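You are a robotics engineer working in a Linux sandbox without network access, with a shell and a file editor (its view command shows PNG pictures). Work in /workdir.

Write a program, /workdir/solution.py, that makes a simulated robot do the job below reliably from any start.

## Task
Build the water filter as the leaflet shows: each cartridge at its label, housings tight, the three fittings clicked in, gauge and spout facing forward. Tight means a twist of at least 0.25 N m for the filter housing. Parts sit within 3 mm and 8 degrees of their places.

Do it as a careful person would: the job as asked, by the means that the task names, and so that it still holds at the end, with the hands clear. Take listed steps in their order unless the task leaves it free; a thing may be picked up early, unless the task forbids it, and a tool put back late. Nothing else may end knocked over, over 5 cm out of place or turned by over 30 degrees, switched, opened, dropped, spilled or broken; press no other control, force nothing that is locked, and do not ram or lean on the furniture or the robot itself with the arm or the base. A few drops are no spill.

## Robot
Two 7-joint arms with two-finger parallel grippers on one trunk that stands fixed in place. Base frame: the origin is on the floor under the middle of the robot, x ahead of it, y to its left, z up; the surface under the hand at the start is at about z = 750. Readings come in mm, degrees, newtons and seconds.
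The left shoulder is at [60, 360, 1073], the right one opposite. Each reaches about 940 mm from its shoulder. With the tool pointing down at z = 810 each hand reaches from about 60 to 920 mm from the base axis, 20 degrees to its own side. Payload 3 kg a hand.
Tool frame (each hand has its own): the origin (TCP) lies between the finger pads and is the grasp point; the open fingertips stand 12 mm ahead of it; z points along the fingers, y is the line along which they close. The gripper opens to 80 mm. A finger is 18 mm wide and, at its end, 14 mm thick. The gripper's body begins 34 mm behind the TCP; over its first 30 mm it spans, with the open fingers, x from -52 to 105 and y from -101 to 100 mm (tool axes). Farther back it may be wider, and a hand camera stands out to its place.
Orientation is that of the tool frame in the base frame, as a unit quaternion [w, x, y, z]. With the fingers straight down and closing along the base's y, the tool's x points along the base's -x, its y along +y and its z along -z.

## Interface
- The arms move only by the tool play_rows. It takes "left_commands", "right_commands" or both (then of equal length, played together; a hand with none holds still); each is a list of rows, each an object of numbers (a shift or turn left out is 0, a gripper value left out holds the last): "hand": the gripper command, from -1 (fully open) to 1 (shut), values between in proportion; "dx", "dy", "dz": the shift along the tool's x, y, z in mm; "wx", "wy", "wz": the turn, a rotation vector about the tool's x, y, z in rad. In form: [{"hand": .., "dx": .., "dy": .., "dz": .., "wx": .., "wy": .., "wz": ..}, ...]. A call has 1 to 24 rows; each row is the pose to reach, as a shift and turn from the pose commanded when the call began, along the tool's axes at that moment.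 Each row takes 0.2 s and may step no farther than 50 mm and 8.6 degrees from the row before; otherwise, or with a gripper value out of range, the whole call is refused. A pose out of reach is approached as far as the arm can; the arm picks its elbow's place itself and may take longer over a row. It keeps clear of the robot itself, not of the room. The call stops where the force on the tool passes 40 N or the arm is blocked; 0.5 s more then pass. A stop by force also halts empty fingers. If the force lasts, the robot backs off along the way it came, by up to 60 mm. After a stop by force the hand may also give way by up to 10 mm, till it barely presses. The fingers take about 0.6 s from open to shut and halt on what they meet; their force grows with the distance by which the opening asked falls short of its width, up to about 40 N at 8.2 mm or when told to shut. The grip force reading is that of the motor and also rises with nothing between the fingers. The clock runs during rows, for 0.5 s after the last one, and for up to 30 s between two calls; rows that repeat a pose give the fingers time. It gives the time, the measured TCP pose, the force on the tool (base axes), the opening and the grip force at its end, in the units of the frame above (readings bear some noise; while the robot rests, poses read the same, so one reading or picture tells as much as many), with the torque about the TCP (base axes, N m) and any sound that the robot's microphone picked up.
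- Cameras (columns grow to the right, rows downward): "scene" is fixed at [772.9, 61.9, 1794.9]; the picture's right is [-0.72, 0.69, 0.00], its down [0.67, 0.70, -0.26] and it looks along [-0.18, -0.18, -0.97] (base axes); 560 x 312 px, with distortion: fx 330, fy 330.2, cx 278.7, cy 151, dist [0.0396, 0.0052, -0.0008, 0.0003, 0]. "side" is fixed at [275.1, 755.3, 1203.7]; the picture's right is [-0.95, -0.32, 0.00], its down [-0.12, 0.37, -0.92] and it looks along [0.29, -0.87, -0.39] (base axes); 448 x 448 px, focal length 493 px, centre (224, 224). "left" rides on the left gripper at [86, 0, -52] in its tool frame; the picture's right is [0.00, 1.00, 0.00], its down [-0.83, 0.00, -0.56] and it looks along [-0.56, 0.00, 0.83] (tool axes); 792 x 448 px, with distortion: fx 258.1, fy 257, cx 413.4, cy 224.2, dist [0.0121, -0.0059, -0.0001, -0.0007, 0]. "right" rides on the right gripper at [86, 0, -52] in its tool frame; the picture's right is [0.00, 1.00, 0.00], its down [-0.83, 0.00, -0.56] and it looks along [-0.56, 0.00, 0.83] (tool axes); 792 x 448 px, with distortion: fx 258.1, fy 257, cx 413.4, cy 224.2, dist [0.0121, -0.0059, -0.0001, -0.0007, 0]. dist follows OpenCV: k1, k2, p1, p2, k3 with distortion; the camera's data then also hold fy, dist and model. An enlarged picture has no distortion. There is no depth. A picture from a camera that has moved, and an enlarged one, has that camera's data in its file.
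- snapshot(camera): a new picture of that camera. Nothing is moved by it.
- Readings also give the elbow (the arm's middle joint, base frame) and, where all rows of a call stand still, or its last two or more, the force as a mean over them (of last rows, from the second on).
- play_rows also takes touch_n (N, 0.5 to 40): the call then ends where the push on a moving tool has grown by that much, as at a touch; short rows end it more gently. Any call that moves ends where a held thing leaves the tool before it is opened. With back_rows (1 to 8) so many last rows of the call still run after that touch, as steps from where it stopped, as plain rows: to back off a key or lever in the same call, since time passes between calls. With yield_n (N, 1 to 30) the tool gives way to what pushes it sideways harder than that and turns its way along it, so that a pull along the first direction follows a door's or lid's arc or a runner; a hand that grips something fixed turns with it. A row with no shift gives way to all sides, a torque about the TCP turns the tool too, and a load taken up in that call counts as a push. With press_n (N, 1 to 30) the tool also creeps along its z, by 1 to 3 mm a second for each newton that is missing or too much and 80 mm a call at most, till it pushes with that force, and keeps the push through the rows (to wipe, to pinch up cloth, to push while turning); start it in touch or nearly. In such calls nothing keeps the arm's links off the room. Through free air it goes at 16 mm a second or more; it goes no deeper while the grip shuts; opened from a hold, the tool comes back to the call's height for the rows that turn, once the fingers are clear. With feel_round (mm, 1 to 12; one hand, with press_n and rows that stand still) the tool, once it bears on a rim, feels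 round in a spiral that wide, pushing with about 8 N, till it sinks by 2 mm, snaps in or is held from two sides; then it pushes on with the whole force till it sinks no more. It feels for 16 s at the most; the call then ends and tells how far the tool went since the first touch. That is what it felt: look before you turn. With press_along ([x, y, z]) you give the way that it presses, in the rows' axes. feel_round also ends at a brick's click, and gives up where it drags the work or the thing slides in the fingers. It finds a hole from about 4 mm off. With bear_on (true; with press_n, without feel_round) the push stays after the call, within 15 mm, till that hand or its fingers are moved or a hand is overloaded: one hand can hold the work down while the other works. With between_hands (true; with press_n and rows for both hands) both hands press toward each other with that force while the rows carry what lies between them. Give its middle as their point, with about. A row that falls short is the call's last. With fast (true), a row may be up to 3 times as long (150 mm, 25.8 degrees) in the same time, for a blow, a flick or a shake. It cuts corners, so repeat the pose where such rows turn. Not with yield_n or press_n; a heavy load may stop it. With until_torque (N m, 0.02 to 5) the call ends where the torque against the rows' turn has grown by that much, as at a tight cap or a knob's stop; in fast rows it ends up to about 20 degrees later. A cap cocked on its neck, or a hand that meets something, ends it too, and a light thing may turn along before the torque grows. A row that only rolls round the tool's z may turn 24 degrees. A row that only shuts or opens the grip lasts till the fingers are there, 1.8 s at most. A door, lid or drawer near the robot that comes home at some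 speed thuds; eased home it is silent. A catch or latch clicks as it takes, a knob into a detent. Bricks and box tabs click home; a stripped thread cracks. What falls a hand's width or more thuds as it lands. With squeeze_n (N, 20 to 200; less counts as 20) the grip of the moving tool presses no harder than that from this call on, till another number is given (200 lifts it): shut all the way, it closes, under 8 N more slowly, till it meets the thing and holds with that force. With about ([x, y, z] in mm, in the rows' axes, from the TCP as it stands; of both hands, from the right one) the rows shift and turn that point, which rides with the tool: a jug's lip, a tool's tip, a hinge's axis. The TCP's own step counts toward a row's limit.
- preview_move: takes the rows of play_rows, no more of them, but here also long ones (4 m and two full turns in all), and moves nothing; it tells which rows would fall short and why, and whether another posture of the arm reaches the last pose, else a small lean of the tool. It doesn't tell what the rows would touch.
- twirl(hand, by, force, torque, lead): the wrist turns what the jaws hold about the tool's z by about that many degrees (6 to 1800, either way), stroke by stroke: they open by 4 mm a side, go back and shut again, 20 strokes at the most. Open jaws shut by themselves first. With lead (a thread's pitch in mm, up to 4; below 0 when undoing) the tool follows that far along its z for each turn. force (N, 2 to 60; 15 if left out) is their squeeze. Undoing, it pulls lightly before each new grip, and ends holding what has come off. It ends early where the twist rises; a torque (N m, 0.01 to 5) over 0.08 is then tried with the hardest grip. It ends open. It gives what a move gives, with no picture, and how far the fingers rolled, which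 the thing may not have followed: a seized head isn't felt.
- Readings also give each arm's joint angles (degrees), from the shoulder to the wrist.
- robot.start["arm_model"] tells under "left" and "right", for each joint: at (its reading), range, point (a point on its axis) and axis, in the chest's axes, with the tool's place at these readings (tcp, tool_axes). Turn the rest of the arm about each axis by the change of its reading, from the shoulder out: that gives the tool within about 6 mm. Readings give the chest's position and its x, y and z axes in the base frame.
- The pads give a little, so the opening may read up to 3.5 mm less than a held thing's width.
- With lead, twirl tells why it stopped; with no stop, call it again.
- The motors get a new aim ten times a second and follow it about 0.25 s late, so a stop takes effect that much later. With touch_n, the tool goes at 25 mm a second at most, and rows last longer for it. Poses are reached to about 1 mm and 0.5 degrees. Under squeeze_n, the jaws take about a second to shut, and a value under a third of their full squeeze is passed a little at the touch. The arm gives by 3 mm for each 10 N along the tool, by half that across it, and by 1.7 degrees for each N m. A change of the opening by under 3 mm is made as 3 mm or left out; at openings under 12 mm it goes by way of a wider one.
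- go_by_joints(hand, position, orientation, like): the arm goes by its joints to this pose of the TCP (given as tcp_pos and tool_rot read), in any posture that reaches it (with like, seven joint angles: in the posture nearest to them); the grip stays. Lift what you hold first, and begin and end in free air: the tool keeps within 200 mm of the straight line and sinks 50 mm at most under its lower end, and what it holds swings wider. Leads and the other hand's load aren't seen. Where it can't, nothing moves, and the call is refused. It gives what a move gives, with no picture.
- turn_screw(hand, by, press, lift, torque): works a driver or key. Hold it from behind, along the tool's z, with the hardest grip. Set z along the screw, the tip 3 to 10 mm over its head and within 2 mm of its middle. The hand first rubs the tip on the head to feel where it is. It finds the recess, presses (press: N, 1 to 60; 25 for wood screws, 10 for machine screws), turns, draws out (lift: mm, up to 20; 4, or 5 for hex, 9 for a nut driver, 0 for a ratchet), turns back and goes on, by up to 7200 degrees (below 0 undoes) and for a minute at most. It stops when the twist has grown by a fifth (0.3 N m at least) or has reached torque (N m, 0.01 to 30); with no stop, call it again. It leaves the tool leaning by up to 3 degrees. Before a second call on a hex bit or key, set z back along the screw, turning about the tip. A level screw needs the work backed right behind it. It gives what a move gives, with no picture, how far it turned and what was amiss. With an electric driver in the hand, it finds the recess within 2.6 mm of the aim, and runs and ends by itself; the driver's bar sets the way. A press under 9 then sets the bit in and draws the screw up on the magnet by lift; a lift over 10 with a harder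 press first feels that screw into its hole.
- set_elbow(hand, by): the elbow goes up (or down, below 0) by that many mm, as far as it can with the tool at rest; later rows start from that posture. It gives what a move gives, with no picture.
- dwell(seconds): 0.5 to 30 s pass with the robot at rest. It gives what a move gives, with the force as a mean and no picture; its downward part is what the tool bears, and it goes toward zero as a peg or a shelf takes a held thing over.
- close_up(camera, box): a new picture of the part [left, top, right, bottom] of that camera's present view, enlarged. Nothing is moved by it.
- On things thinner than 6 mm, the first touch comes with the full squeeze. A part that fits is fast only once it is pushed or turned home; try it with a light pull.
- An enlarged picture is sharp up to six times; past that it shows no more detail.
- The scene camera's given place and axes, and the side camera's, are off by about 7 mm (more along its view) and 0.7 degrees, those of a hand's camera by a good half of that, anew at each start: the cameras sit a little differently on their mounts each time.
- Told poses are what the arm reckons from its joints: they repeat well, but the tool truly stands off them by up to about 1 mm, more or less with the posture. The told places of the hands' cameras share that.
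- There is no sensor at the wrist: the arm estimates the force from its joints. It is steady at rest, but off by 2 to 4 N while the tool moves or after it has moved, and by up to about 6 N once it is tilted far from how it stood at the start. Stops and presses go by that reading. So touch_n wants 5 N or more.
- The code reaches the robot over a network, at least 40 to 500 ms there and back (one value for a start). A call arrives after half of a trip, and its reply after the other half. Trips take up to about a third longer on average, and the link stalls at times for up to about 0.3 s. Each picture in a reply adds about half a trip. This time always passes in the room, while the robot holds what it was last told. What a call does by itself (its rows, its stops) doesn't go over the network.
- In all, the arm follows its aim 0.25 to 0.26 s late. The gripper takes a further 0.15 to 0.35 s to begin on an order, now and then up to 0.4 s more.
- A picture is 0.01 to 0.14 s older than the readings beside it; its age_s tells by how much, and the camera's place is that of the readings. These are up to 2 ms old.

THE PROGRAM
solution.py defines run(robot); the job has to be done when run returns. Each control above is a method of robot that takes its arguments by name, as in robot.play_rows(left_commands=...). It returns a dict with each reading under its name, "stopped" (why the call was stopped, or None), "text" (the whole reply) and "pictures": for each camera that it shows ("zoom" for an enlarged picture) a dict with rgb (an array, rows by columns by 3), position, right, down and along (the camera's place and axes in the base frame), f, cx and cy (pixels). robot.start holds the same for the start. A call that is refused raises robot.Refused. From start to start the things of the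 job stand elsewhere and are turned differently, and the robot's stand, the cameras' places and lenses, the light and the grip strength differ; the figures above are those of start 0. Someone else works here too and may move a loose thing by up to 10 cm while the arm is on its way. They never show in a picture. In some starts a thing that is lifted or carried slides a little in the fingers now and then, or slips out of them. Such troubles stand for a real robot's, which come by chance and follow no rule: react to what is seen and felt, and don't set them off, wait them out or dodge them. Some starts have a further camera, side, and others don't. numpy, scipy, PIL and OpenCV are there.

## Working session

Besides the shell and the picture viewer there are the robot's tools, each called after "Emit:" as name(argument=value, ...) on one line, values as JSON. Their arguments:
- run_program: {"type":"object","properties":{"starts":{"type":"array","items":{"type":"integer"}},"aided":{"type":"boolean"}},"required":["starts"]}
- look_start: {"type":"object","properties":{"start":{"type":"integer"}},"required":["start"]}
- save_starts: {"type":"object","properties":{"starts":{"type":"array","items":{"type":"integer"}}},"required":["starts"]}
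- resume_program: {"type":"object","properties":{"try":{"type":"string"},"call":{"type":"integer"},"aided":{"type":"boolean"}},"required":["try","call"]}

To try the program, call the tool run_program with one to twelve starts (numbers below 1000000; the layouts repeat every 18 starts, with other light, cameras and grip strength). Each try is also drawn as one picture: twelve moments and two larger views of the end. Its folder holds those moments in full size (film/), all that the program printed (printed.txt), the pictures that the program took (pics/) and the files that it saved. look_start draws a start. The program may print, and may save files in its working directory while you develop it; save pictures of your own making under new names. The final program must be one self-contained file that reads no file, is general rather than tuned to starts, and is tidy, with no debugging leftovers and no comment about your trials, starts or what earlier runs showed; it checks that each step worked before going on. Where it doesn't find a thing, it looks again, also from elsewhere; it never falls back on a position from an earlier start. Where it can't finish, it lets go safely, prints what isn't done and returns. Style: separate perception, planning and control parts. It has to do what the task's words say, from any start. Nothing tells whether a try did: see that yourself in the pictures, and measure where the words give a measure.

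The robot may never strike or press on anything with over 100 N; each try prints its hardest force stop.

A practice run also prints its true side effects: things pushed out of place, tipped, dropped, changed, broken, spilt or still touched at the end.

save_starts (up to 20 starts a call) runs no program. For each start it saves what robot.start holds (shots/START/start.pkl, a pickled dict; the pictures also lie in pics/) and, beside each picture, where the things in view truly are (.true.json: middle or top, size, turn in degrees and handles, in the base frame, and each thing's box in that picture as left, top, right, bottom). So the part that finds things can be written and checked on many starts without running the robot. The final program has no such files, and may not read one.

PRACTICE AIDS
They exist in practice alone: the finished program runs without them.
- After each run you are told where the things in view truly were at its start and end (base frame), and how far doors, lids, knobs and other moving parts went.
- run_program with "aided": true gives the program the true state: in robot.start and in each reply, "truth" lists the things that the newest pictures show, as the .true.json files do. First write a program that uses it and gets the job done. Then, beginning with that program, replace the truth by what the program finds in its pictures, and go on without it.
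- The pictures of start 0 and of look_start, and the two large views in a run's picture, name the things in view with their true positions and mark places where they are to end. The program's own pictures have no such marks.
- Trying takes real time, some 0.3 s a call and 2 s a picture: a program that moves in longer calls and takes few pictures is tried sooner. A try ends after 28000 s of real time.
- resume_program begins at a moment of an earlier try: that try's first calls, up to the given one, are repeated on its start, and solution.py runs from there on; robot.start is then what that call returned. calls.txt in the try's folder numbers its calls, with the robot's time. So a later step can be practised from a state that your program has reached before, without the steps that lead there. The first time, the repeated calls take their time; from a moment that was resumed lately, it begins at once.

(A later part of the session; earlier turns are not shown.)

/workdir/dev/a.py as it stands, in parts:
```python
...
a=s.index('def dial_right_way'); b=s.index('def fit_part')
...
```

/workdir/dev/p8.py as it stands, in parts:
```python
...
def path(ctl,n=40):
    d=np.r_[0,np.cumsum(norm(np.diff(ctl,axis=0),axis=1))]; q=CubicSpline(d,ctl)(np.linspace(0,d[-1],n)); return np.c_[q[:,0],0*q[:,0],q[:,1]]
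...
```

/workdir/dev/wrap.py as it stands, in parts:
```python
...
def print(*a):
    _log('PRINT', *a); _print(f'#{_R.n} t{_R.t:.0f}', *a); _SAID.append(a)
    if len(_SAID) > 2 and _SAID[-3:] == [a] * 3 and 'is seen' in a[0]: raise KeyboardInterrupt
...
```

View /workdir/pics/a.png

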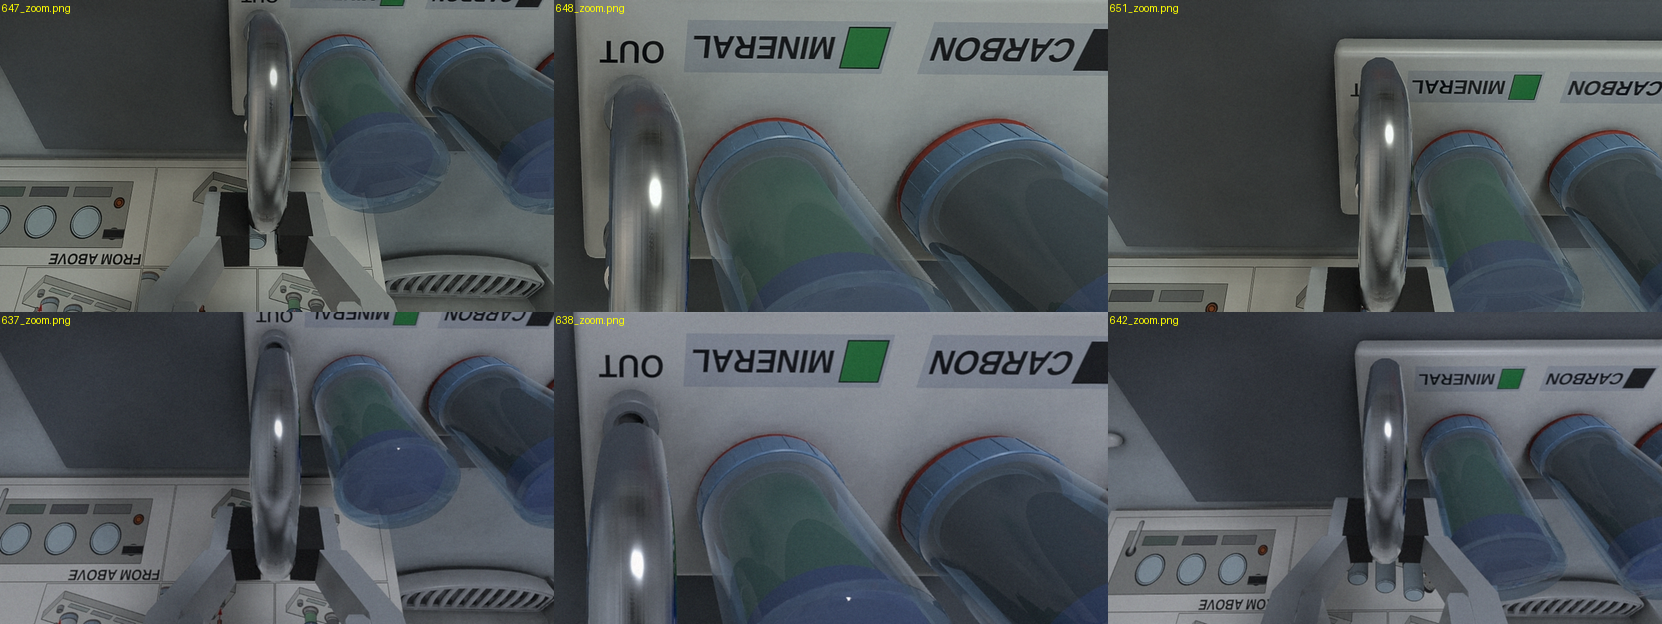

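```bash
cd /workdir; cp -r src src_v38; cp solution.py old/final_v38.py; python - <<'E'
import importlib.util
s=importlib.util.spec_from_file_location('s','/workdir/solution.py');m=importlib.util.module_from_spec(s);s.loader.exec_module(m);print(m.run,m.needle_lead)
E
grep -nE "open\(|pickle|truth|tape" solution.py; awk 'length>120' solution.py | wc -l
```

```text
<function run at 0x7f77cb2a5800> <function needle_lead at 0x7f77cb299bc0>
0
```

Emit:
run_program(starts=[220,221,222,223,224,225,226,227,228,229,230,231], aided=false)

```text
start 220: the program ran to its end; ended at 1517 s after 747 calls; force stops 0; side effects: none; picture: runs/038_start220/film.png
truly, at the start (base frame, mm): sealing ring middle [645.0, 100.0, 765.0], turned -90.0 degrees; sediment cartridge middle [922.0, 216.0, 791.0], turned 156.0 degrees; end cap middle [775.0, 310.0, 761.0], turned -90.0 degrees; sealing ring middle [645.0, 15.0, 765.0], turned -90.0 degrees; carbon cartridge middle [780.0, 230.0, 793.0], turned -90.0 degrees; end cap middle [695.0, 315.0, 761.0], turned -90.0 degrees; sealing ring middle [645.0, -70.0, 765.0], turned -90.0 degrees; mineral cartridge middle [860.0, 310.0, 793.0], turned -90.0 degrees; end cap middle [695.0, 230.0, 761.0], turned -90.0 degrees; filter housing middle [850.0, -200.0, 802.0], turned -90.0 degrees; filter housing middle [854.0, -271.0, 783.0], turned -27.0 degrees; filter housing middle [770.0, -242.0, 802.0], turned -90.0 degrees; hose connector middle [613.0, 217.0, 763.0], turned 82.0 degrees; pressure gauge middle [634.0, 322.0, 763.0], turned 78.0 degrees; spout middle [642.0, -220.0, 815.0], turned -90.0 degrees; filter kit board middle [740.0, 15.0, 759.0], turned -90.0 degrees
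truly, at the end (base frame, mm): sealing ring middle [808.0, -68.0, 783.0], turned -59.0 degrees; sediment cartridge middle [807.0, 101.0, 833.0], turned 84.0 degrees; end cap middle [808.0, -68.0, 868.0], turned -65.0 degrees; sealing ring middle [808.0, 102.0, 783.0], turned -105.0 degrees; carbon cartridge middle [808.0, 17.0, 833.0], turned -119.0 degrees; end cap middle [807.0, 102.0, 868.0], turned -140.0 degrees; sealing ring middle [808.0, 16.0, 783.0], turned -110.0 degrees; mineral cartridge middle [808.0, -68.0, 833.0], turned -60.0 degrees; end cap middle [807.0, 17.0, 868.0], turned -40.0 degrees; filter housing middle [808.0, 17.0, 833.0], turned -86.0 degrees; filter housing middle [808.0, -68.0, 833.0], turned -105.0 degrees; filter housing middle [808.0, 102.0, 833.0], turned -156.0 degrees; hose connector middle [774.0, 157.0, 805.0], turned 121.0 degrees; pressure gauge middle [828.0, 157.0, 813.0], turned -90.0 degrees; spout middle [747.0, -123.0, 842.0], turned -90.0 degrees
truly, parts that move: red hot water paddle turns from 0 (shut) to 20 (open) degrees: -0 at the start, -0 to -0 on the way, -0 at the end
Setback: the fingers met something beside the housing.
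Setback: a part slipped out of the fingers.
The water filter is built.

start 221: the program ran to its end; ended at 1166 s after 638 calls; force stops 0; side effects: none; picture: runs/038_start221/film.png
truly, at the start (base frame, mm): sealing ring middle [595.0, 50.0, 765.0], turned -90.0 degrees; sediment cartridge middle [840.0, 144.0, 793.0], turned 147.0 degrees; end cap middle [725.0, 260.0, 761.0], turned -90.0 degrees; sealing ring middle [595.0, -35.0, 765.0], turned -90.0 degrees; carbon cartridge middle [730.0, 180.0, 793.0], turned -90.0 degrees; end cap middle [645.0, 265.0, 761.0], turned -90.0 degrees; sealing ring middle [595.0, -120.0, 765.0], turned -90.0 degrees; mineral cartridge middle [810.0, 260.0, 793.0], turned -90.0 degrees; end cap middle [609.0, 134.0, 761.0], turned -140.0 degrees; filter housing middle [817.0, -258.0, 783.0], turned -65.0 degrees; filter housing middle [800.0, -335.0, 802.0], turned -90.0 degrees; filter housing middle [702.0, -316.0, 783.0], turned 41.0 degrees; hose connector middle [597.0, 203.0, 763.0], turned -80.0 degrees; pressure gauge middle [558.0, 256.0, 763.0], turned -102.0 degrees; spout middle [593.0, -270.0, 815.0], turned -90.0 degrees; filter kit board middle [690.0, -35.0, 759.0], turned -90.0 degrees
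truly, at the end (base frame, mm): sealing ring middle [759.0, 51.0, 783.0], turned -100.0 degrees; sediment cartridge middle [758.0, 50.0, 833.0], turned 127.0 degrees; end cap middle [758.0, -35.0, 868.0], turned -169.0 degrees; sealing ring middle [758.0, -34.0, 783.0], turned -121.0 degrees; carbon cartridge middle [758.0, -35.0, 833.0], turned -90.0 degrees; end cap middle [758.0, 49.0, 868.0], turned -160.0 degrees; sealing ring middle [758.0, -120.0, 783.0], turned -92.0 degrees; mineral cartridge middle [758.0, -120.0, 833.0], turned -59.0 degrees; end cap middle [757.0, -119.0, 868.0], turned -71.0 degrees; filter housing middle [758.0, -120.0, 833.0], turned -77.0 degrees; filter housing middle [758.0, 50.0, 833.0], turned -47.0 degrees; filter housing middle [758.0, -35.0, 833.0], turned -76.0 degrees; hose connector middle [724.0, 105.0, 805.0], turned 121.0 degrees; pressure gauge middle [778.0, 105.0, 813.0], turned -90.0 degrees; spout middle [697.0, -175.0, 842.0], turned -90.0 degrees
truly, parts that move: red hot water paddle turns from 0 (shut) to 20 (open) degrees: -0 at the start, -0 to -0 on the way, -0 at the end
The water filter is built.

start 222: the program ran to its end; ended at 1092 s after 589 calls; force stops 1, the hardest at 40 N; side effects: none; picture: runs/038_start222/film.png
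truly, at the start (base frame, mm): sealing ring middle [645.0, 150.0, 765.0], turned -90.0 degrees; sediment cartridge middle [886.0, 238.0, 793.0], turned 3.0 degrees; end cap middle [791.0, 353.0, 761.0], turned 103.0 degrees; sealing ring middle [645.0, 65.0, 765.0], turned -90.0 degrees; carbon cartridge middle [780.0, 280.0, 793.0], turned -90.0 degrees; end cap middle [695.0, 365.0, 761.0], turned -90.0 degrees; sealing ring middle [645.0, -20.0, 765.0], turned -90.0 degrees; mineral cartridge middle [860.0, 360.0, 793.0], turned -90.0 degrees; end cap middle [695.0, 280.0, 761.0], turned -90.0 degrees; filter housing middle [850.0, -150.0, 802.0], turned -90.0 degrees; filter housing middle [850.0, -235.0, 802.0], turned -90.0 degrees; filter housing middle [770.0, -192.0, 802.0], turned -90.0 degrees; hose connector middle [627.0, 215.0, 763.0], turned -94.0 degrees; pressure gauge middle [615.0, 320.0, 787.0], turned -90.0 degrees; spout middle [642.0, -170.0, 815.0], turned -90.0 degrees; filter kit board middle [740.0, 65.0, 759.0], turned -90.0 degrees
truly, at the end (base frame, mm): sealing ring middle [808.0, 148.0, 783.0], turned -152.0 degrees; sediment cartridge middle [807.0, 148.0, 833.0], turned -26.0 degrees; end cap middle [806.0, -22.0, 868.0], turned 122.0 degrees; sealing ring middle [807.0, -22.0, 783.0], turned -140.0 degrees; carbon cartridge middle [806.0, 63.0, 833.0], turned -130.0 degrees; end cap middle [807.0, 62.0, 868.0], turned 0.0 degrees; sealing ring middle [807.0, 62.0, 783.0], turned -64.0 degrees; mineral cartridge middle [806.0, -22.0, 833.0], turned -121.0 degrees; end cap middle [807.0, 148.0, 868.0], turned 139.0 degrees; filter housing middle [806.0, -22.0, 833.0], turned -87.0 degrees; filter housing middle [807.0,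 63.0, 833.0], turned -109.0 degrees; filter housing middle [807.0, 148.0, 833.0], turned -108.0 degrees; hose connector middle [773.0, 203.0, 805.0], turned 99.0 degrees; pressure gauge middle [827.0, 203.0, 813.0], turned -90.0 degrees; spout middle [746.0, -77.0, 842.0], turned -90.0 degrees
truly, parts that move: red hot water paddle turns from 0 (shut) to 20 (open) degrees: -0 at the start, -0 to -0 on the way, -0 at the end; spray bottle trigger turns from 0 (shut) to 20 (open) degrees: -0 at the start, -0 to -0 on the way, -0 at the end
The water filter is built.

start 223: the program ran to its end; ended at 977 s after 587 calls; force stops 0; side effects: none; picture: runs/038_start223/film.png
truly, at the start (base frame, mm): sealing ring middle [495.0, 100.0, 765.0], turned -90.0 degrees; sediment cartridge middle [860.0, 197.0, 788.0], turned -163.0 degrees; end cap middle [641.0, 283.0, 761.0], turned -58.0 degrees; sealing ring middle [495.0, 15.0, 765.0], turned -90.0 degrees; carbon cartridge middle [613.0, 213.0, 793.0], turned 92.0 degrees; end cap middle [545.0, 315.0, 761.0], turned -90.0 degrees; sealing ring middle [495.0, -70.0, 765.0], turned -90.0 degrees; mineral cartridge middle [710.0, 310.0, 793.0], turned -90.0 degrees; end cap middle [535.0, 244.0, 761.0], turned 43.0 degrees; filter housing middle [700.0, -200.0, 802.0], turned -90.0 degrees; filter housing middle [700.0, -285.0, 802.0], turned -90.0 degrees; filter housing middle [600.0, -269.0, 783.0], turned -47.0 degrees; hose connector middle [494.0, 154.0, 763.0], turned -106.0 degrees; pressure gauge middle [429.0, 290.0, 763.0], turned 14.0 degrees; spout middle [492.0, -220.0, 815.0], turned -90.0 degrees; leaflet middle [870.0, -225.0, 883.0], turned -90.0 degrees
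truly, at the end (base frame, mm): sealing ring middle [658.0, -70.0, 783.0], turned -49.0 degrees; sediment cartridge middle [657.0, 100.0, 833.0], turned 158.0 degrees; end cap middle [658.0, -69.0, 868.0], turned -58.0 degrees; sealing ring middle [659.0, 100.0, 783.0], turned -70.0 degrees; carbon cartridge middle [658.0, 15.0, 833.0], turned 62.0 degrees; end cap middle [658.0, 100.0, 868.0], turned -120.0 degrees; sealing ring middle [658.0, 16.0, 783.0], turned -94.0 degrees; mineral cartridge middle [658.0, -69.0, 833.0], turned -130.0 degrees; end cap middle [658.0, 15.0, 868.0], turned 63.0 degrees; filter housing middle [658.0, 100.0, 833.0], turned -98.0 degrees; filter housing middle [658.0, 15.0, 833.0], turned -59.0 degrees; filter housing middle [658.0, -70.0, 833.0], turned -68.0 degrees; hose connector middle [624.0, 155.0, 805.0], turned 89.0 degrees; pressure gauge middle [678.0, 155.0, 813.0], turned -91.0 degrees; spout middle [597.0, -125.0, 842.0], turned -90.0 degrees; spray bottle trigger middle [680.0, -608.0, 975.0], turned to -0.0 degrees (shut 0.0, open 20.0)
truly, parts that move: spray bottle trigger turns from 0 (shut) to 20 (open) degrees: -0 at the start, -0 to -0 on the way, -0 at the end; red hot water paddle turns from 0 (shut) to 20 (open) degrees: -0 at the start, -0 to -0 on the way, -0 at the end
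The water filter is built.

start 224: the program ran to its end; ended at 1039 s after 612 calls; force stops 0; side effects: none; picture: runs/038_start224/film.png
truly, at the start (base frame, mm): sealing ring middle [595.0, 150.0, 765.0], turned -90.0 degrees; sediment cartridge middle [874.0, 263.0, 791.0], turned 127.0 degrees; end cap middle [744.0, 362.0, 761.0], turned 119.0 degrees; sealing ring middle [595.0, 65.0, 765.0], turned -90.0 degrees; carbon cartridge middle [716.0, 291.0, 793.0], turned -9.0 degrees; end cap middle [645.0, 365.0, 761.0], turned -90.0 degrees; sealing ring middle [595.0, -20.0, 765.0], turned -90.0 degrees; mineral cartridge middle [810.0, 360.0, 793.0], turned -90.0 degrees; end cap middle [645.0, 280.0, 761.0], turned -90.0 degrees; filter housing middle [800.0, -150.0, 802.0], turned -90.0 degrees; filter housing middle [800.0, -235.0, 802.0], turned -90.0 degrees; filter housing middle [678.0, -206.0, 783.0], turned 113.0 degrees; hose connector middle [627.0, 203.0, 763.0], turned -9.0 degrees; pressure gauge middle [592.0, 311.0, 763.0], turned -25.0 degrees; spout middle [592.0, -170.0, 815.0], turned -90.0 degrees; filter kit board middle [690.0, 65.0, 759.0], turned -90.0 degrees
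truly, at the end (base frame, mm): sealing ring middle [758.0, 149.0, 783.0], turned -89.0 degrees; sediment cartridge middle [758.0, 150.0, 833.0], turned 77.0 degrees; end cap middle [757.0, -20.0, 868.0], turned 79.0 degrees; sealing ring middle [758.0, 64.0, 783.0], turned -81.0 degrees; carbon cartridge middle [758.0, 65.0, 833.0], turned -39.0 degrees; end cap middle [758.0, 149.0, 868.0], turned -130.0 degrees; sealing ring middle [758.0, -20.0, 783.0], turned -65.0 degrees; mineral cartridge middle [757.0, -20.0, 833.0], turned -120.0 degrees; end cap middle [758.0, 65.0, 868.0], turned -90.0 degrees; filter housing middle [758.0, 65.0, 833.0], turned -100.0 degrees; filter housing middle [758.0, 150.0, 833.0], turned -110.0 degrees; filter housing middle [757.0, -20.0, 833.0], turned -73.0 degrees; hose connector middle [724.0, 205.0, 805.0], turned 107.0 degrees; pressure gauge middle [778.0, 205.0, 813.0], turned -91.0 degrees; spout middle [697.0, -75.0, 842.0], turned -90.0 degrees; spray bottle trigger middle [780.0, -558.0, 975.0], turned to -0.0 degrees (shut 0.0, open 20.0)
truly, parts that move: red hot water paddle turns from 0 (shut) to 20 (open) degrees: -0 at the start, -0 to -0 on the way, -0 at the end; spray bottle trigger turns from 0 (shut) to 20 (open) degrees: -0 at the start, -0 to -0 on the way, -0 at the end; blue cold water paddle turns from 0 (shut) to 20 (open) degrees: -0 at the start, -0 to -0 on the way, -0 at the end
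The water filter is built.

start 225: the program ran to its end; ended at 958 s after 608 calls; force stops 0; side effects: none; picture: runs/038_start225/film.png
truly, at the start (base frame, mm): sealing ring middle [545.0, 100.0, 765.0], turned -90.0 degrees; sediment cartridge middle [822.0, 248.0, 791.0], turned 177.0 degrees; end cap middle [566.0, 219.0, 761.0], turned 128.0 degrees; sealing ring middle [545.0, 15.0, 765.0], turned -90.0 degrees; carbon cartridge middle [680.0, 230.0, 793.0], turned -90.0 degrees; end cap middle [595.0, 315.0, 761.0], turned -90.0 degrees; sealing ring middle [545.0, -70.0, 765.0], turned -90.0 degrees; mineral cartridge middle [760.0, 310.0, 793.0], turned -90.0 degrees; end cap middle [489.0, 201.0, 761.0], turned -154.0 degrees; filter housing middle [750.0, -200.0, 802.0], turned -90.0 degrees; filter housing middle [750.0, -285.0, 802.0], turned -90.0 degrees; filter housing middle [670.0, -242.0, 802.0], turned -90.0 degrees; hose connector middle [548.0, -148.0, 763.0], turned 34.0 degrees; pressure gauge middle [480.0, 266.0, 763.0], turned 28.0 degrees; spout middle [542.0, -220.0, 815.0], turned -90.0 degrees; filter base middle [692.0, 15.0, 783.0], turned -90.0 degrees
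truly, at the end (base frame, mm): sealing ring middle [707.0, 99.0, 783.0], turned -87.0 degrees; sediment cartridge middle [707.0, 99.0, 833.0], turned 139.0 degrees; end cap middle [706.0, 15.0, 868.0], turned 78.0 degrees; sealing ring middle [708.0, 14.0, 783.0], turned -86.0 degrees; carbon cartridge middle [707.0, 15.0, 833.0], turned -120.0 degrees; end cap middle [706.0, -71.0, 868.0], turned -41.0 degrees; sealing ring middle [707.0, -71.0, 783.0], turned -91.0 degrees; mineral cartridge middle [706.0, -70.0, 833.0], turned -120.0 degrees; end cap middle [707.0, 100.0, 868.0], turned -154.0 degrees; filter housing middle [707.0, 15.0, 833.0], turned -99.0 degrees; filter housing middle [707.0, -70.0, 833.0], turned -60.0 degrees; filter housing middle [707.0, 100.0, 833.0], turned -69.0 degrees; hose connector middle [673.0, 155.0, 805.0], turned 159.0 degrees; pressure gauge middle [727.0, 154.0, 813.0], turned -90.0 degrees; spout middle [646.0, -125.0, 842.0], turned -91.0 degrees; spray bottle trigger middle [730.0, -608.0, 975.0], turned to -0.0 degrees (shut 0.0, open 20.0)
truly, parts that move: red hot water paddle turns from 0 (shut) to 20 (open) degrees: -0 at the start, -0 to -0 on the way, -0 at the end; spray bottle trigger turns from 0 (shut) to 20 (open) degrees: -0 at the start, -0 to -0 on the way, -0 at the end
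The water filter is built.

start 226: the program ran to its end; ended at 1253 s after 634 calls; force stops 1, the hardest at 40 N; side effects: none; picture: runs/038_start226/film.png
truly, at the start (base frame, mm): sealing ring middle [595.0, 50.0, 765.0], turned -90.0 degrees; sediment cartridge middle [872.0, 114.0, 791.0], turned -90.0 degrees; end cap middle [759.0, 264.0, 761.0], turned 24.0 degrees; sealing ring middle [595.0, -35.0, 765.0], turned -90.0 degrees; carbon cartridge middle [720.0, 198.0, 793.0], turned -2.0 degrees; end cap middle [639.0, 246.0, 761.0], turned 13.0 degrees; sealing ring middle [595.0, -120.0, 765.0], turned -90.0 degrees; mineral cartridge middle [826.0, 263.0, 793.0], turned 172.0 degrees; end cap middle [536.0, 183.0, 761.0], turned -1.0 degrees; filter housing middle [800.0, -250.0, 802.0], turned -90.0 degrees; filter housing middle [800.0, -335.0, 802.0], turned -90.0 degrees; filter housing middle [713.0, -308.0, 783.0], turned -133.0 degrees; hose connector middle [544.0, -10.0, 763.0], turned -49.0 degrees; pressure gauge middle [559.0, 257.0, 763.0], turned -141.0 degrees; spout middle [592.0, -270.0, 815.0], turned -90.0 degrees; filter kit board middle [690.0, -35.0, 759.0], turned -90.0 degrees
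truly, at the end (base frame, mm): sealing ring middle [759.0, 49.0, 783.0], turned -51.0 degrees; sediment cartridge middle [758.0, 49.0, 833.0], turned -160.0 degrees; end cap middle [757.0, -36.0, 868.0], turned -16.0 degrees; sealing ring middle [759.0, -35.0, 783.0], turned -124.0 degrees; carbon cartridge middle [757.0, -36.0, 833.0], turned 8.0 degrees; end cap middle [758.0, 49.0, 868.0], turned -17.0 degrees; sealing ring middle [759.0, -121.0, 783.0], turned -94.0 degrees; mineral cartridge middle [758.0, -120.0, 833.0], turned -148.0 degrees; end cap middle [758.0, -120.0, 868.0], turned -51.0 degrees; filter housing middle [758.0, 50.0, 833.0], turned -97.0 degrees; filter housing middle [758.0, -35.0, 833.0], turned -49.0 degrees; filter housing middle [758.0, -120.0, 833.0], turned -69.0 degrees; hose connector middle [724.0, 105.0, 804.0], turned 99.0 degrees; pressure gauge middle [778.0, 105.0, 813.0], turned -90.0 degrees; spout middle [698.0, -176.0, 842.0], turned -90.0 degrees
truly, parts that move: red hot water paddle turns from 0 (shut) to 20 (open) degrees: -0 at the start, -0 to -0 on the way, -0 at the end
Setback: the ring is not seated.
The water filter is built.

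start 227: the program ran to its end; ended at 1104 s after 598 calls; force stops 0; side effects: none; picture: runs/038_start227/film.png
truly, at the start (base frame, mm): sealing ring middle [495.0, 100.0, 765.0], turned -90.0 degrees; sediment cartridge middle [776.0, 194.0, 791.0], turned 78.0 degrees; end cap middle [625.0, 310.0, 761.0], turned -90.0 degrees; sealing ring middle [495.0, 15.0, 765.0], turned -90.0 degrees; carbon cartridge middle [630.0, 230.0, 793.0], turned -90.0 degrees; end cap middle [547.0, 299.0, 761.0], turned 132.0 degrees; sealing ring middle [495.0, -70.0, 765.0], turned -90.0 degrees; mineral cartridge middle [710.0, 310.0, 793.0], turned -90.0 degrees; end cap middle [545.0, 230.0, 761.0], turned -90.0 degrees; filter housing middle [700.0, -200.0, 802.0], turned -90.0 degrees; filter housing middle [727.0, -319.0, 782.0], turned -1.0 degrees; filter housing middle [559.0, -277.0, 783.0], turned -91.0 degrees; hose connector middle [541.0, 170.0, 763.0], turned 101.0 degrees; pressure gauge middle [465.0, 270.0, 787.0], turned -90.0 degrees; spout middle [492.0, -220.0, 815.0], turned -90.0 degrees; red hot water paddle middle [954.0, 200.0, 950.0], turned to -0.0 degrees (shut 0.0, open 20.0)
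truly, at the end (base frame, mm): sealing ring middle [658.0, -70.0, 783.0], turned -65.0 degrees; sediment cartridge middle [658.0, 101.0, 833.0], turned 49.0 degrees; end cap middle [659.0, -69.0, 868.0], turned -130.0 degrees; sealing ring middle [658.0, 100.0, 783.0], turned -71.0 degrees; carbon cartridge middle [658.0, 16.0, 833.0], turned -120.0 degrees; end cap middle [657.0, 101.0, 868.0], turned 102.0 degrees; sealing ring middle [658.0, 16.0, 783.0], turned -96.0 degrees; mineral cartridge middle [659.0, -69.0, 833.0], turned -130.0 degrees; end cap middle [658.0, 16.0, 868.0], turned -70.0 degrees; filter housing middle [658.0, 101.0, 833.0], turned -28.0 degrees; filter housing middle [658.0, -69.0, 833.0], turned -68.0 degrees; filter housing middle [658.0, 16.0, 833.0], turned -78.0 degrees; hose connector middle [624.0, 155.0, 805.0], turned 121.0 degrees; pressure gauge middle [678.0, 155.0, 813.0], turned -90.0 degrees; spout middle [598.0, -125.0, 842.0], turned -90.0 degrees; spray bottle trigger middle [680.0, -608.0, 975.0], turned to -0.0 degrees (shut 0.0, open 20.0)
truly, parts that move: red hot water paddle turns from 0 (shut) to 20 (open) degrees: -0 at the start, -0 to -0 on the way, -0 at the end; spray bottle trigger turns from 0 (shut) to 20 (open) degrees: -0 at the start, -0 to -0 on the way, -0 at the end
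Setback: the carbon is not where it was.
The water filter is built.

start 228: the program ran to its end; ended at 1256 s after 678 calls; force stops 0; side effects: none; picture: runs/038_start228/film.png
truly, at the start (base frame, mm): sealing ring middle [595.0, 150.0, 765.0], turned -90.0 degrees; sediment cartridge middle [905.0, 286.0, 788.0], turned 30.0 degrees; end cap middle [732.0, 370.0, 761.0], turned 0.0 degrees; sealing ring middle [595.0, 65.0, 765.0], turned -90.0 degrees; carbon cartridge middle [742.0, 294.0, 793.0], turned 118.0 degrees; end cap middle [645.0, 365.0, 761.0], turned -90.0 degrees; sealing ring middle [595.0, -20.0, 765.0], turned -90.0 degrees; mineral cartridge middle [810.0, 360.0, 793.0], turned -90.0 degrees; end cap middle [645.0, 280.0, 761.0], turned -90.0 degrees; filter housing middle [800.0, -150.0, 802.0], turned -90.0 degrees; filter housing middle [800.0, -235.0, 802.0], turned -90.0 degrees; filter housing middle [709.0, -213.0, 783.0], turned 145.0 degrees; hose connector middle [662.0, 221.0, 763.0], turned -48.0 degrees; pressure gauge middle [565.0, 320.0, 787.0], turned -90.0 degrees; spout middle [592.0, -170.0, 815.0], turned -90.0 degrees; spray bottle trigger middle [780.0, -558.0, 975.0], turned to -0.0 degrees (shut 0.0, open 20.0)
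truly, at the end (base frame, mm): sealing ring middle [758.0, 150.0, 783.0], turned -93.0 degrees; sediment cartridge middle [757.0, 150.0, 833.0], turned -30.0 degrees; end cap middle [757.0, -20.0, 868.0], turned -1.0 degrees; sealing ring middle [758.0, 64.0, 783.0], turned -87.0 degrees; carbon cartridge middle [758.0, 64.0, 833.0], turned 88.0 degrees; end cap middle [757.0, 149.0, 868.0], turned -129.0 degrees; sealing ring middle [758.0, -20.0, 783.0], turned -68.0 degrees; mineral cartridge middle [758.0, -20.0, 833.0], turned -120.0 degrees; end cap middle [758.0, 64.0, 868.0], turned -80.0 degrees; filter housing middle [757.0, -20.0, 833.0], turned -37.0 degrees; filter housing middle [757.0, 150.0, 833.0], turned -92.0 degrees; filter housing middle [757.0, 65.0, 833.0], turned -125.0 degrees; hose connector middle [723.0, 205.0, 805.0], turned 121.0 degrees; pressure gauge middle [777.0, 205.0, 813.0], turned -90.0 degrees; spout middle [697.0, -75.0, 842.0], turned -91.0 degrees; spray bottle trigger middle [780.0, -558.0, 975.0], turned to -0.0 degrees (shut 0.0, open 20.0)
truly, parts that move: spray bottle trigger turns from 0 (shut) to 20 (open) degrees: -0 at the start, -0 to -0 on the way, -0 at the end; red hot water paddle turns from 0 (shut) to 20 (open) degrees: -0 at the start, -0 to -0 on the way, -0 at the end
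Setback: the fingers did not close on the housing.
Setback: the fingers met something beside the housing.
Setback: the fingers met something beside the housing.
The water filter is built.

start 229: the program ran to its end; ended at 1075 s after 567 calls; force stops 0; side effects: none; picture: runs/038_start229/film.png
truly, at the start (base frame, mm): sealing ring middle [495.0, 150.0, 765.0], turned -90.0 degrees; sediment cartridge middle [770.0, 275.0, 792.0], turned -78.0 degrees; end cap middle [604.0, 362.0, 761.0], turned 0.0 degrees; sealing ring middle [495.0, 65.0, 765.0], turned -90.0 degrees; carbon cartridge middle [598.0, 274.0, 793.0], turned -113.0 degrees; end cap middle [545.0, 365.0, 761.0], turned -90.0 degrees; sealing ring middle [495.0, -20.0, 765.0], turned -90.0 degrees; mineral cartridge middle [727.0, 368.0, 793.0], turned -65.0 degrees; end cap middle [528.0, 296.0, 761.0], turned 5.0 degrees; filter housing middle [700.0, -150.0, 802.0], turned -90.0 degrees; filter housing middle [715.0, -218.0, 783.0], turned -179.0 degrees; filter housing middle [620.0, -192.0, 802.0], turned -90.0 degrees; hose connector middle [436.0, 219.0, 763.0], turned -45.0 degrees; pressure gauge middle [465.0, 320.0, 787.0], turned -90.0 degrees; spout middle [492.0, -170.0, 815.0], turned -90.0 degrees; filter base middle [641.0, 65.0, 783.0], turned -90.0 degrees
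truly, at the end (base frame, mm): sealing ring middle [661.0, -20.0, 783.0], turned -101.0 degrees; sediment cartridge middle [660.0, 149.0, 833.0], turned -105.0 degrees; end cap middle [661.0, -20.0, 868.0], turned -40.0 degrees; sealing ring middle [660.0, 150.0, 783.0], turned -75.0 degrees; carbon cartridge middle [660.0, 66.0, 833.0], turned -143.0 degrees; end cap middle [660.0, 66.0, 868.0], turned 150.0 degrees; sealing ring middle [660.0, 64.0, 783.0], turned -83.0 degrees; mineral cartridge middle [660.0, -19.0, 833.0], turned -95.0 degrees; end cap middle [660.0, 150.0, 868.0], turned -45.0 degrees; filter housing middle [660.0, 150.0, 833.0], turned -26.0 degrees; filter housing middle [660.0, -20.0, 833.0], turned -71.0 degrees; filter housing middle [660.0, 65.0, 833.0], turned -68.0 degrees; hose connector middle [626.0, 205.0, 805.0], turned 99.0 degrees; pressure gauge middle [680.0, 205.0, 813.0], turned -90.0 degrees; spout middle [600.0, -75.0, 842.0], turned -90.0 degrees; spray bottle trigger middle [681.0, -557.0, 975.0], turned to -0.0 degrees (shut 0.0, open 20.0)
truly, parts that move: spray bottle trigger turns from 0 (shut) to 20 (open) degrees: -0 at the start, -0 to -0 on the way, -0 at the end; red hot water paddle turns from 0 (shut) to 20 (open) degrees: -0 at the start, -0 to -0 on the way, -0 at the end
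Setback: the housing is not where it was.
The water filter is built.

start 230: the program ran to its end; ended at 1065 s after 577 calls; force stops 0; side effects: none; picture: runs/038_start230/film.png
truly, at the start (base frame, mm): sealing ring middle [495.0, 100.0, 765.0], turned -90.0 degrees; sediment cartridge middle [877.0, 142.0, 788.0], turned -54.0 degrees; end cap middle [625.0, 310.0, 761.0], turned -90.0 degrees; sealing ring middle [495.0, 15.0, 765.0], turned -90.0 degrees; carbon cartridge middle [630.0, 230.0, 793.0], turned -90.0 degrees; end cap middle [545.0, 315.0, 761.0], turned -90.0 degrees; sealing ring middle [495.0, -70.0, 765.0], turned -90.0 degrees; mineral cartridge middle [710.0, 310.0, 793.0], turned -90.0 degrees; end cap middle [545.0, 230.0, 761.0], turned -90.0 degrees; filter housing middle [700.0, -200.0, 802.0], turned -90.0 degrees; filter housing middle [731.0, -281.0, 783.0], turned -118.0 degrees; filter housing middle [620.0, -242.0, 802.0], turned -90.0 degrees; hose connector middle [503.0, 157.0, 763.0], turned 51.0 degrees; pressure gauge middle [472.0, 301.0, 763.0], turned 54.0 degrees; spout middle [492.0, -220.0, 815.0], turned -90.0 degrees; filter kit board middle [590.0, 15.0, 759.0], turned -90.0 degrees
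truly, at the end (base frame, mm): sealing ring middle [658.0, -71.0, 783.0], turned -31.0 degrees; sediment cartridge middle [658.0, 99.0, 833.0], turned -114.0 degrees; end cap middle [657.0, -70.0, 868.0], turned -130.0 degrees; sealing ring middle [659.0, 99.0, 783.0], turned -70.0 degrees; carbon cartridge middle [658.0, 15.0, 833.0], turned -120.0 degrees; end cap middle [658.0, 100.0, 868.0], turned -140.0 degrees; sealing ring middle [658.0, 15.0, 783.0], turned -95.0 degrees; mineral cartridge middle [657.0, -70.0, 833.0], turned -131.0 degrees; end cap middle [657.0, 15.0, 868.0], turned -90.0 degrees; filter housing middle [658.0, 100.0, 833.0], turned -39.0 degrees; filter housing middle [657.0, -70.0, 833.0], turned -48.0 degrees; filter housing middle [658.0, 15.0, 833.0], turned -59.0 degrees; hose connector middle [624.0, 155.0, 805.0], turned 111.0 degrees; pressure gauge middle [678.0, 155.0, 813.0], turned -90.0 degrees; spout middle [597.0, -125.0, 842.0], turned -90.0 degrees; spray bottle trigger middle [680.0, -608.0, 975.0], turned to -0.0 degrees (shut 0.0, open 20.0)
truly, parts that move: spray bottle trigger turns from 0 (shut) to 20 (open) degrees: -0 at the start, -0 to -0 on the way, -0 at the end; red hot water paddle turns from 0 (shut) to 20 (open) degrees: -0 at the start, -0 to -0 on the way, -0 at the end; blue cold water paddle turns from 0 (shut) to 20 (open) degrees: -0 at the start, -0 to -0 on the way, -0 at the end
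The water filter is built.

start 231: the program ran to its end; ended at 1123 s after 620 calls; force stops 0; side effects: none; picture: runs/038_start231/film.png
truly, at the start (base frame, mm): sealing ring middle [495.0, 50.0, 765.0], turned -90.0 degrees; sediment cartridge middle [779.0, 230.0, 790.0], turned -123.0 degrees; end cap middle [625.0, 260.0, 761.0], turned -90.0 degrees; sealing ring middle [495.0, -35.0, 765.0], turned -90.0 degrees; carbon cartridge middle [630.0, 180.0, 793.0], turned -90.0 degrees; end cap middle [545.0, 265.0, 761.0], turned -90.0 degrees; sealing ring middle [495.0, -120.0, 765.0], turned -90.0 degrees; mineral cartridge middle [692.0, 264.0, 793.0], turned -72.0 degrees; end cap middle [474.0, 188.0, 761.0], turned -2.0 degrees; filter housing middle [723.0, -266.0, 783.0], turned -163.0 degrees; filter housing middle [699.0, -366.0, 783.0], turned 180.0 degrees; filter housing middle [620.0, -292.0, 802.0], turned -90.0 degrees; hose connector middle [443.0, -158.0, 763.0], turned 30.0 degrees; pressure gauge middle [465.0, 264.0, 763.0], turned 16.0 degrees; spout middle [492.0, -270.0, 815.0], turned -90.0 degrees; filter base middle [641.0, -35.0, 783.0], turned -90.0 degrees
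truly, at the end (base frame, mm): sealing ring middle [658.0, 50.0, 783.0], turned -82.0 degrees; sediment cartridge middle [658.0, 49.0, 833.0], turned -161.0 degrees; end cap middle [656.0, -120.0, 868.0], turned -120.0 degrees; sealing ring middle [658.0, -36.0, 783.0], turned -104.0 degrees; carbon cartridge middle [657.0, -36.0, 833.0], turned -110.0 degrees; end cap middle [658.0, -36.0, 868.0], turned -120.0 degrees; sealing ring middle [657.0, -121.0, 783.0], turned -104.0 degrees; mineral cartridge middle [657.0, -120.0, 833.0], turned -100.0 degrees; end cap middle [657.0, 49.0, 868.0], turned 38.0 degrees; filter housing middle [657.0, -120.0, 833.0], turned -20.0 degrees; filter housing middle [658.0, -35.0, 833.0], turned -69.0 degrees; filter housing middle [658.0, 50.0, 833.0], turned -57.0 degrees; hose connector middle [624.0, 105.0, 805.0], turned 112.0 degrees; pressure gauge middle [678.0, 105.0, 813.0], turned -90.0 degrees; spout middle [597.0, -175.0, 842.0], turned -90.0 degrees; spray bottle trigger middle [680.0, -658.0, 975.0], turned to -0.0 degrees (shut 0.0, open 20.0)
truly, parts that move: red hot water paddle turns from 0 (shut) to 20 (open) degrees: -0 at the start, -0 to -0 on the way, -0 at the end; spray bottle trigger turns from 0 (shut) to 20 (open) degrees: -0 at the start, -0 to -0 on the way, -0 at the end
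The water filter is built.
```

```bash
cd /workdir; cmp solution.py runs/038_start231/solution.py && echo same; ls runs/038_start228/film; python - <<'E'
import glob,sys
sys.path.insert(0,'/workdir/dev')
from PIL import Image, ImageDraw
ims=[]
for s in range(220,232):
    im=Image.open(f'/workdir/runs/038_start{s}/film.png').convert('RGB')
    if s==220: print(im.size)
    w,h=im.size
    c=im.crop((0,int(h*.58),w,h)); c=c.resize((660,int(c.height*660/c.width)))
    ImageDraw.Draw(c).text((4,4),str(s),fill=(255,255,0)); ims.append(c)
w,h=ims[0].size
W=Image.new('RGB',(3*w,4*h))
for i,c in enumerate(ims): W.paste(c,(i%3*w,i//3*h))
W.save('/workdir/pics/a.png')
E
```

```text
same
00_0s.png
01_40s.png
02_106s.png
03_134s.png
04_188s.png
05_268s.png
06_375s.png
07_548s.png
08_781s.png
09_930s.png
10_1087s.png
11_1256s.png
(1280, 1000)
```

View /workdir/pics/a.png

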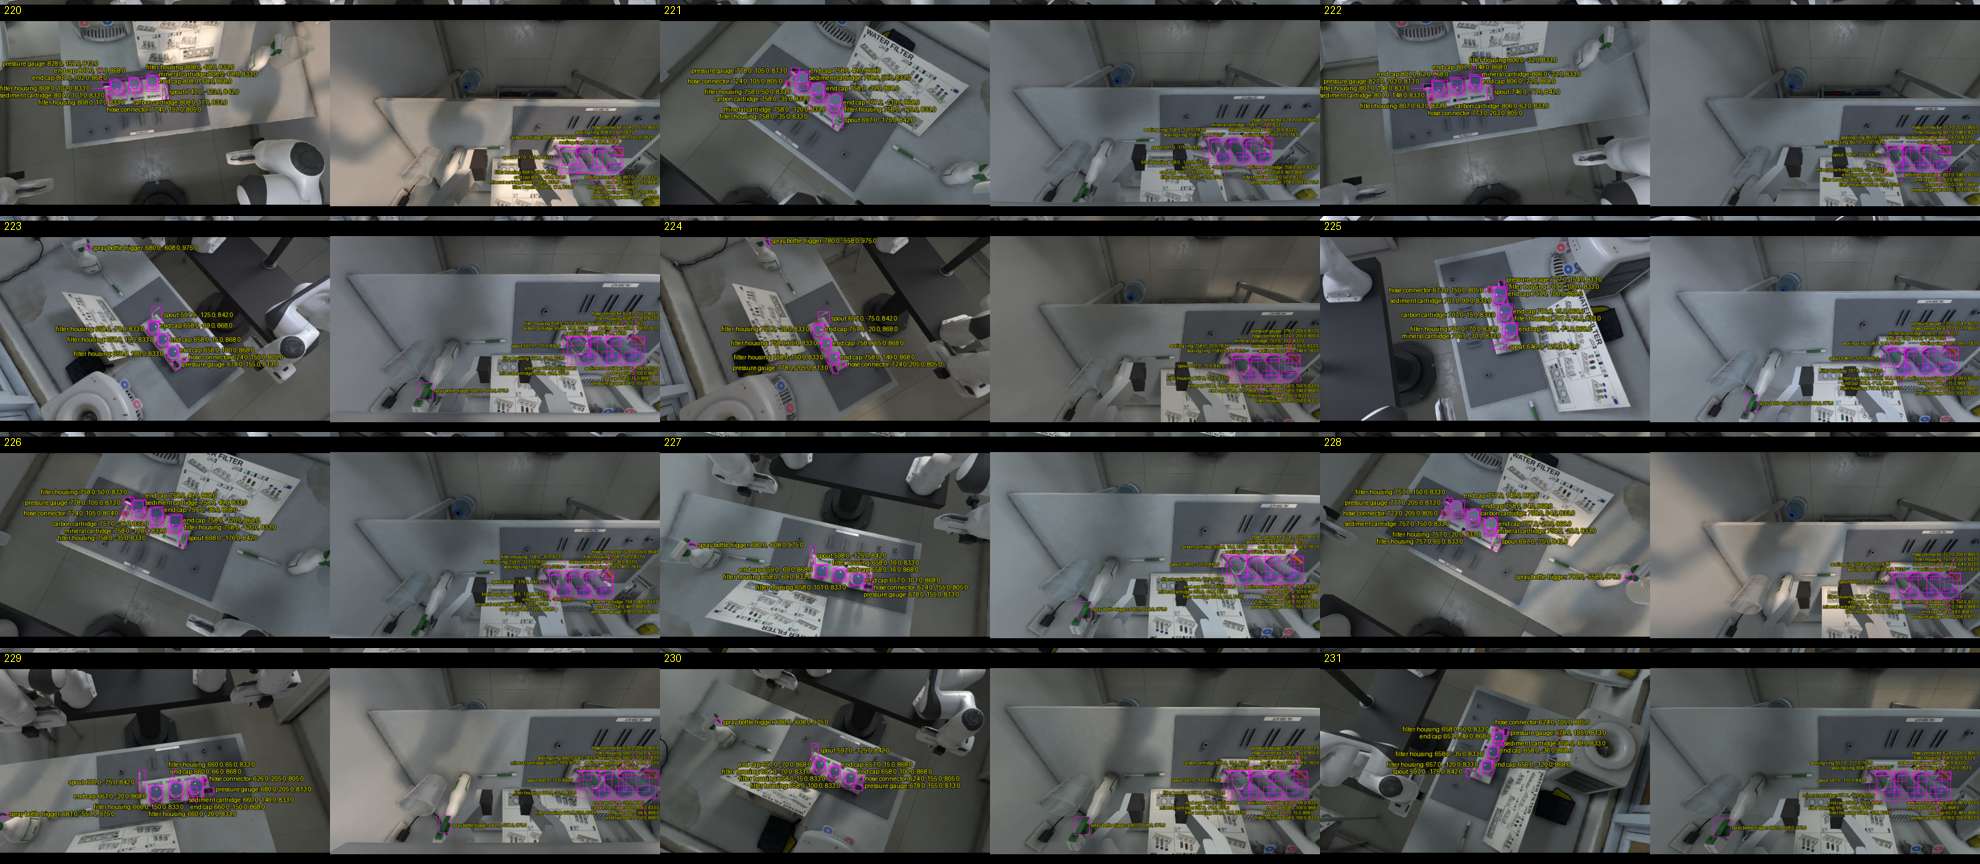

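View /workdir/runs/038_start228/film.png

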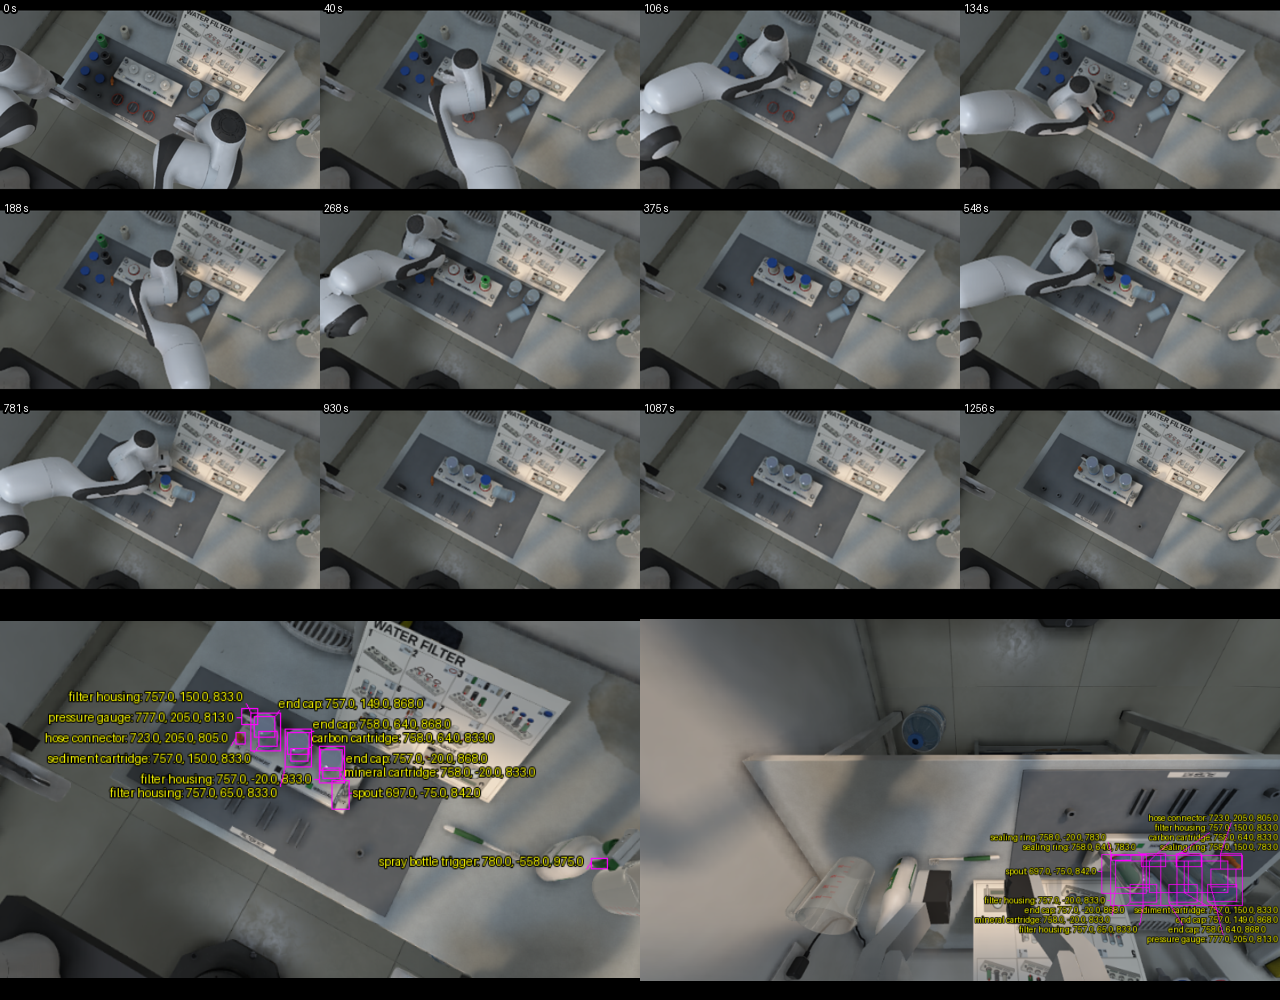

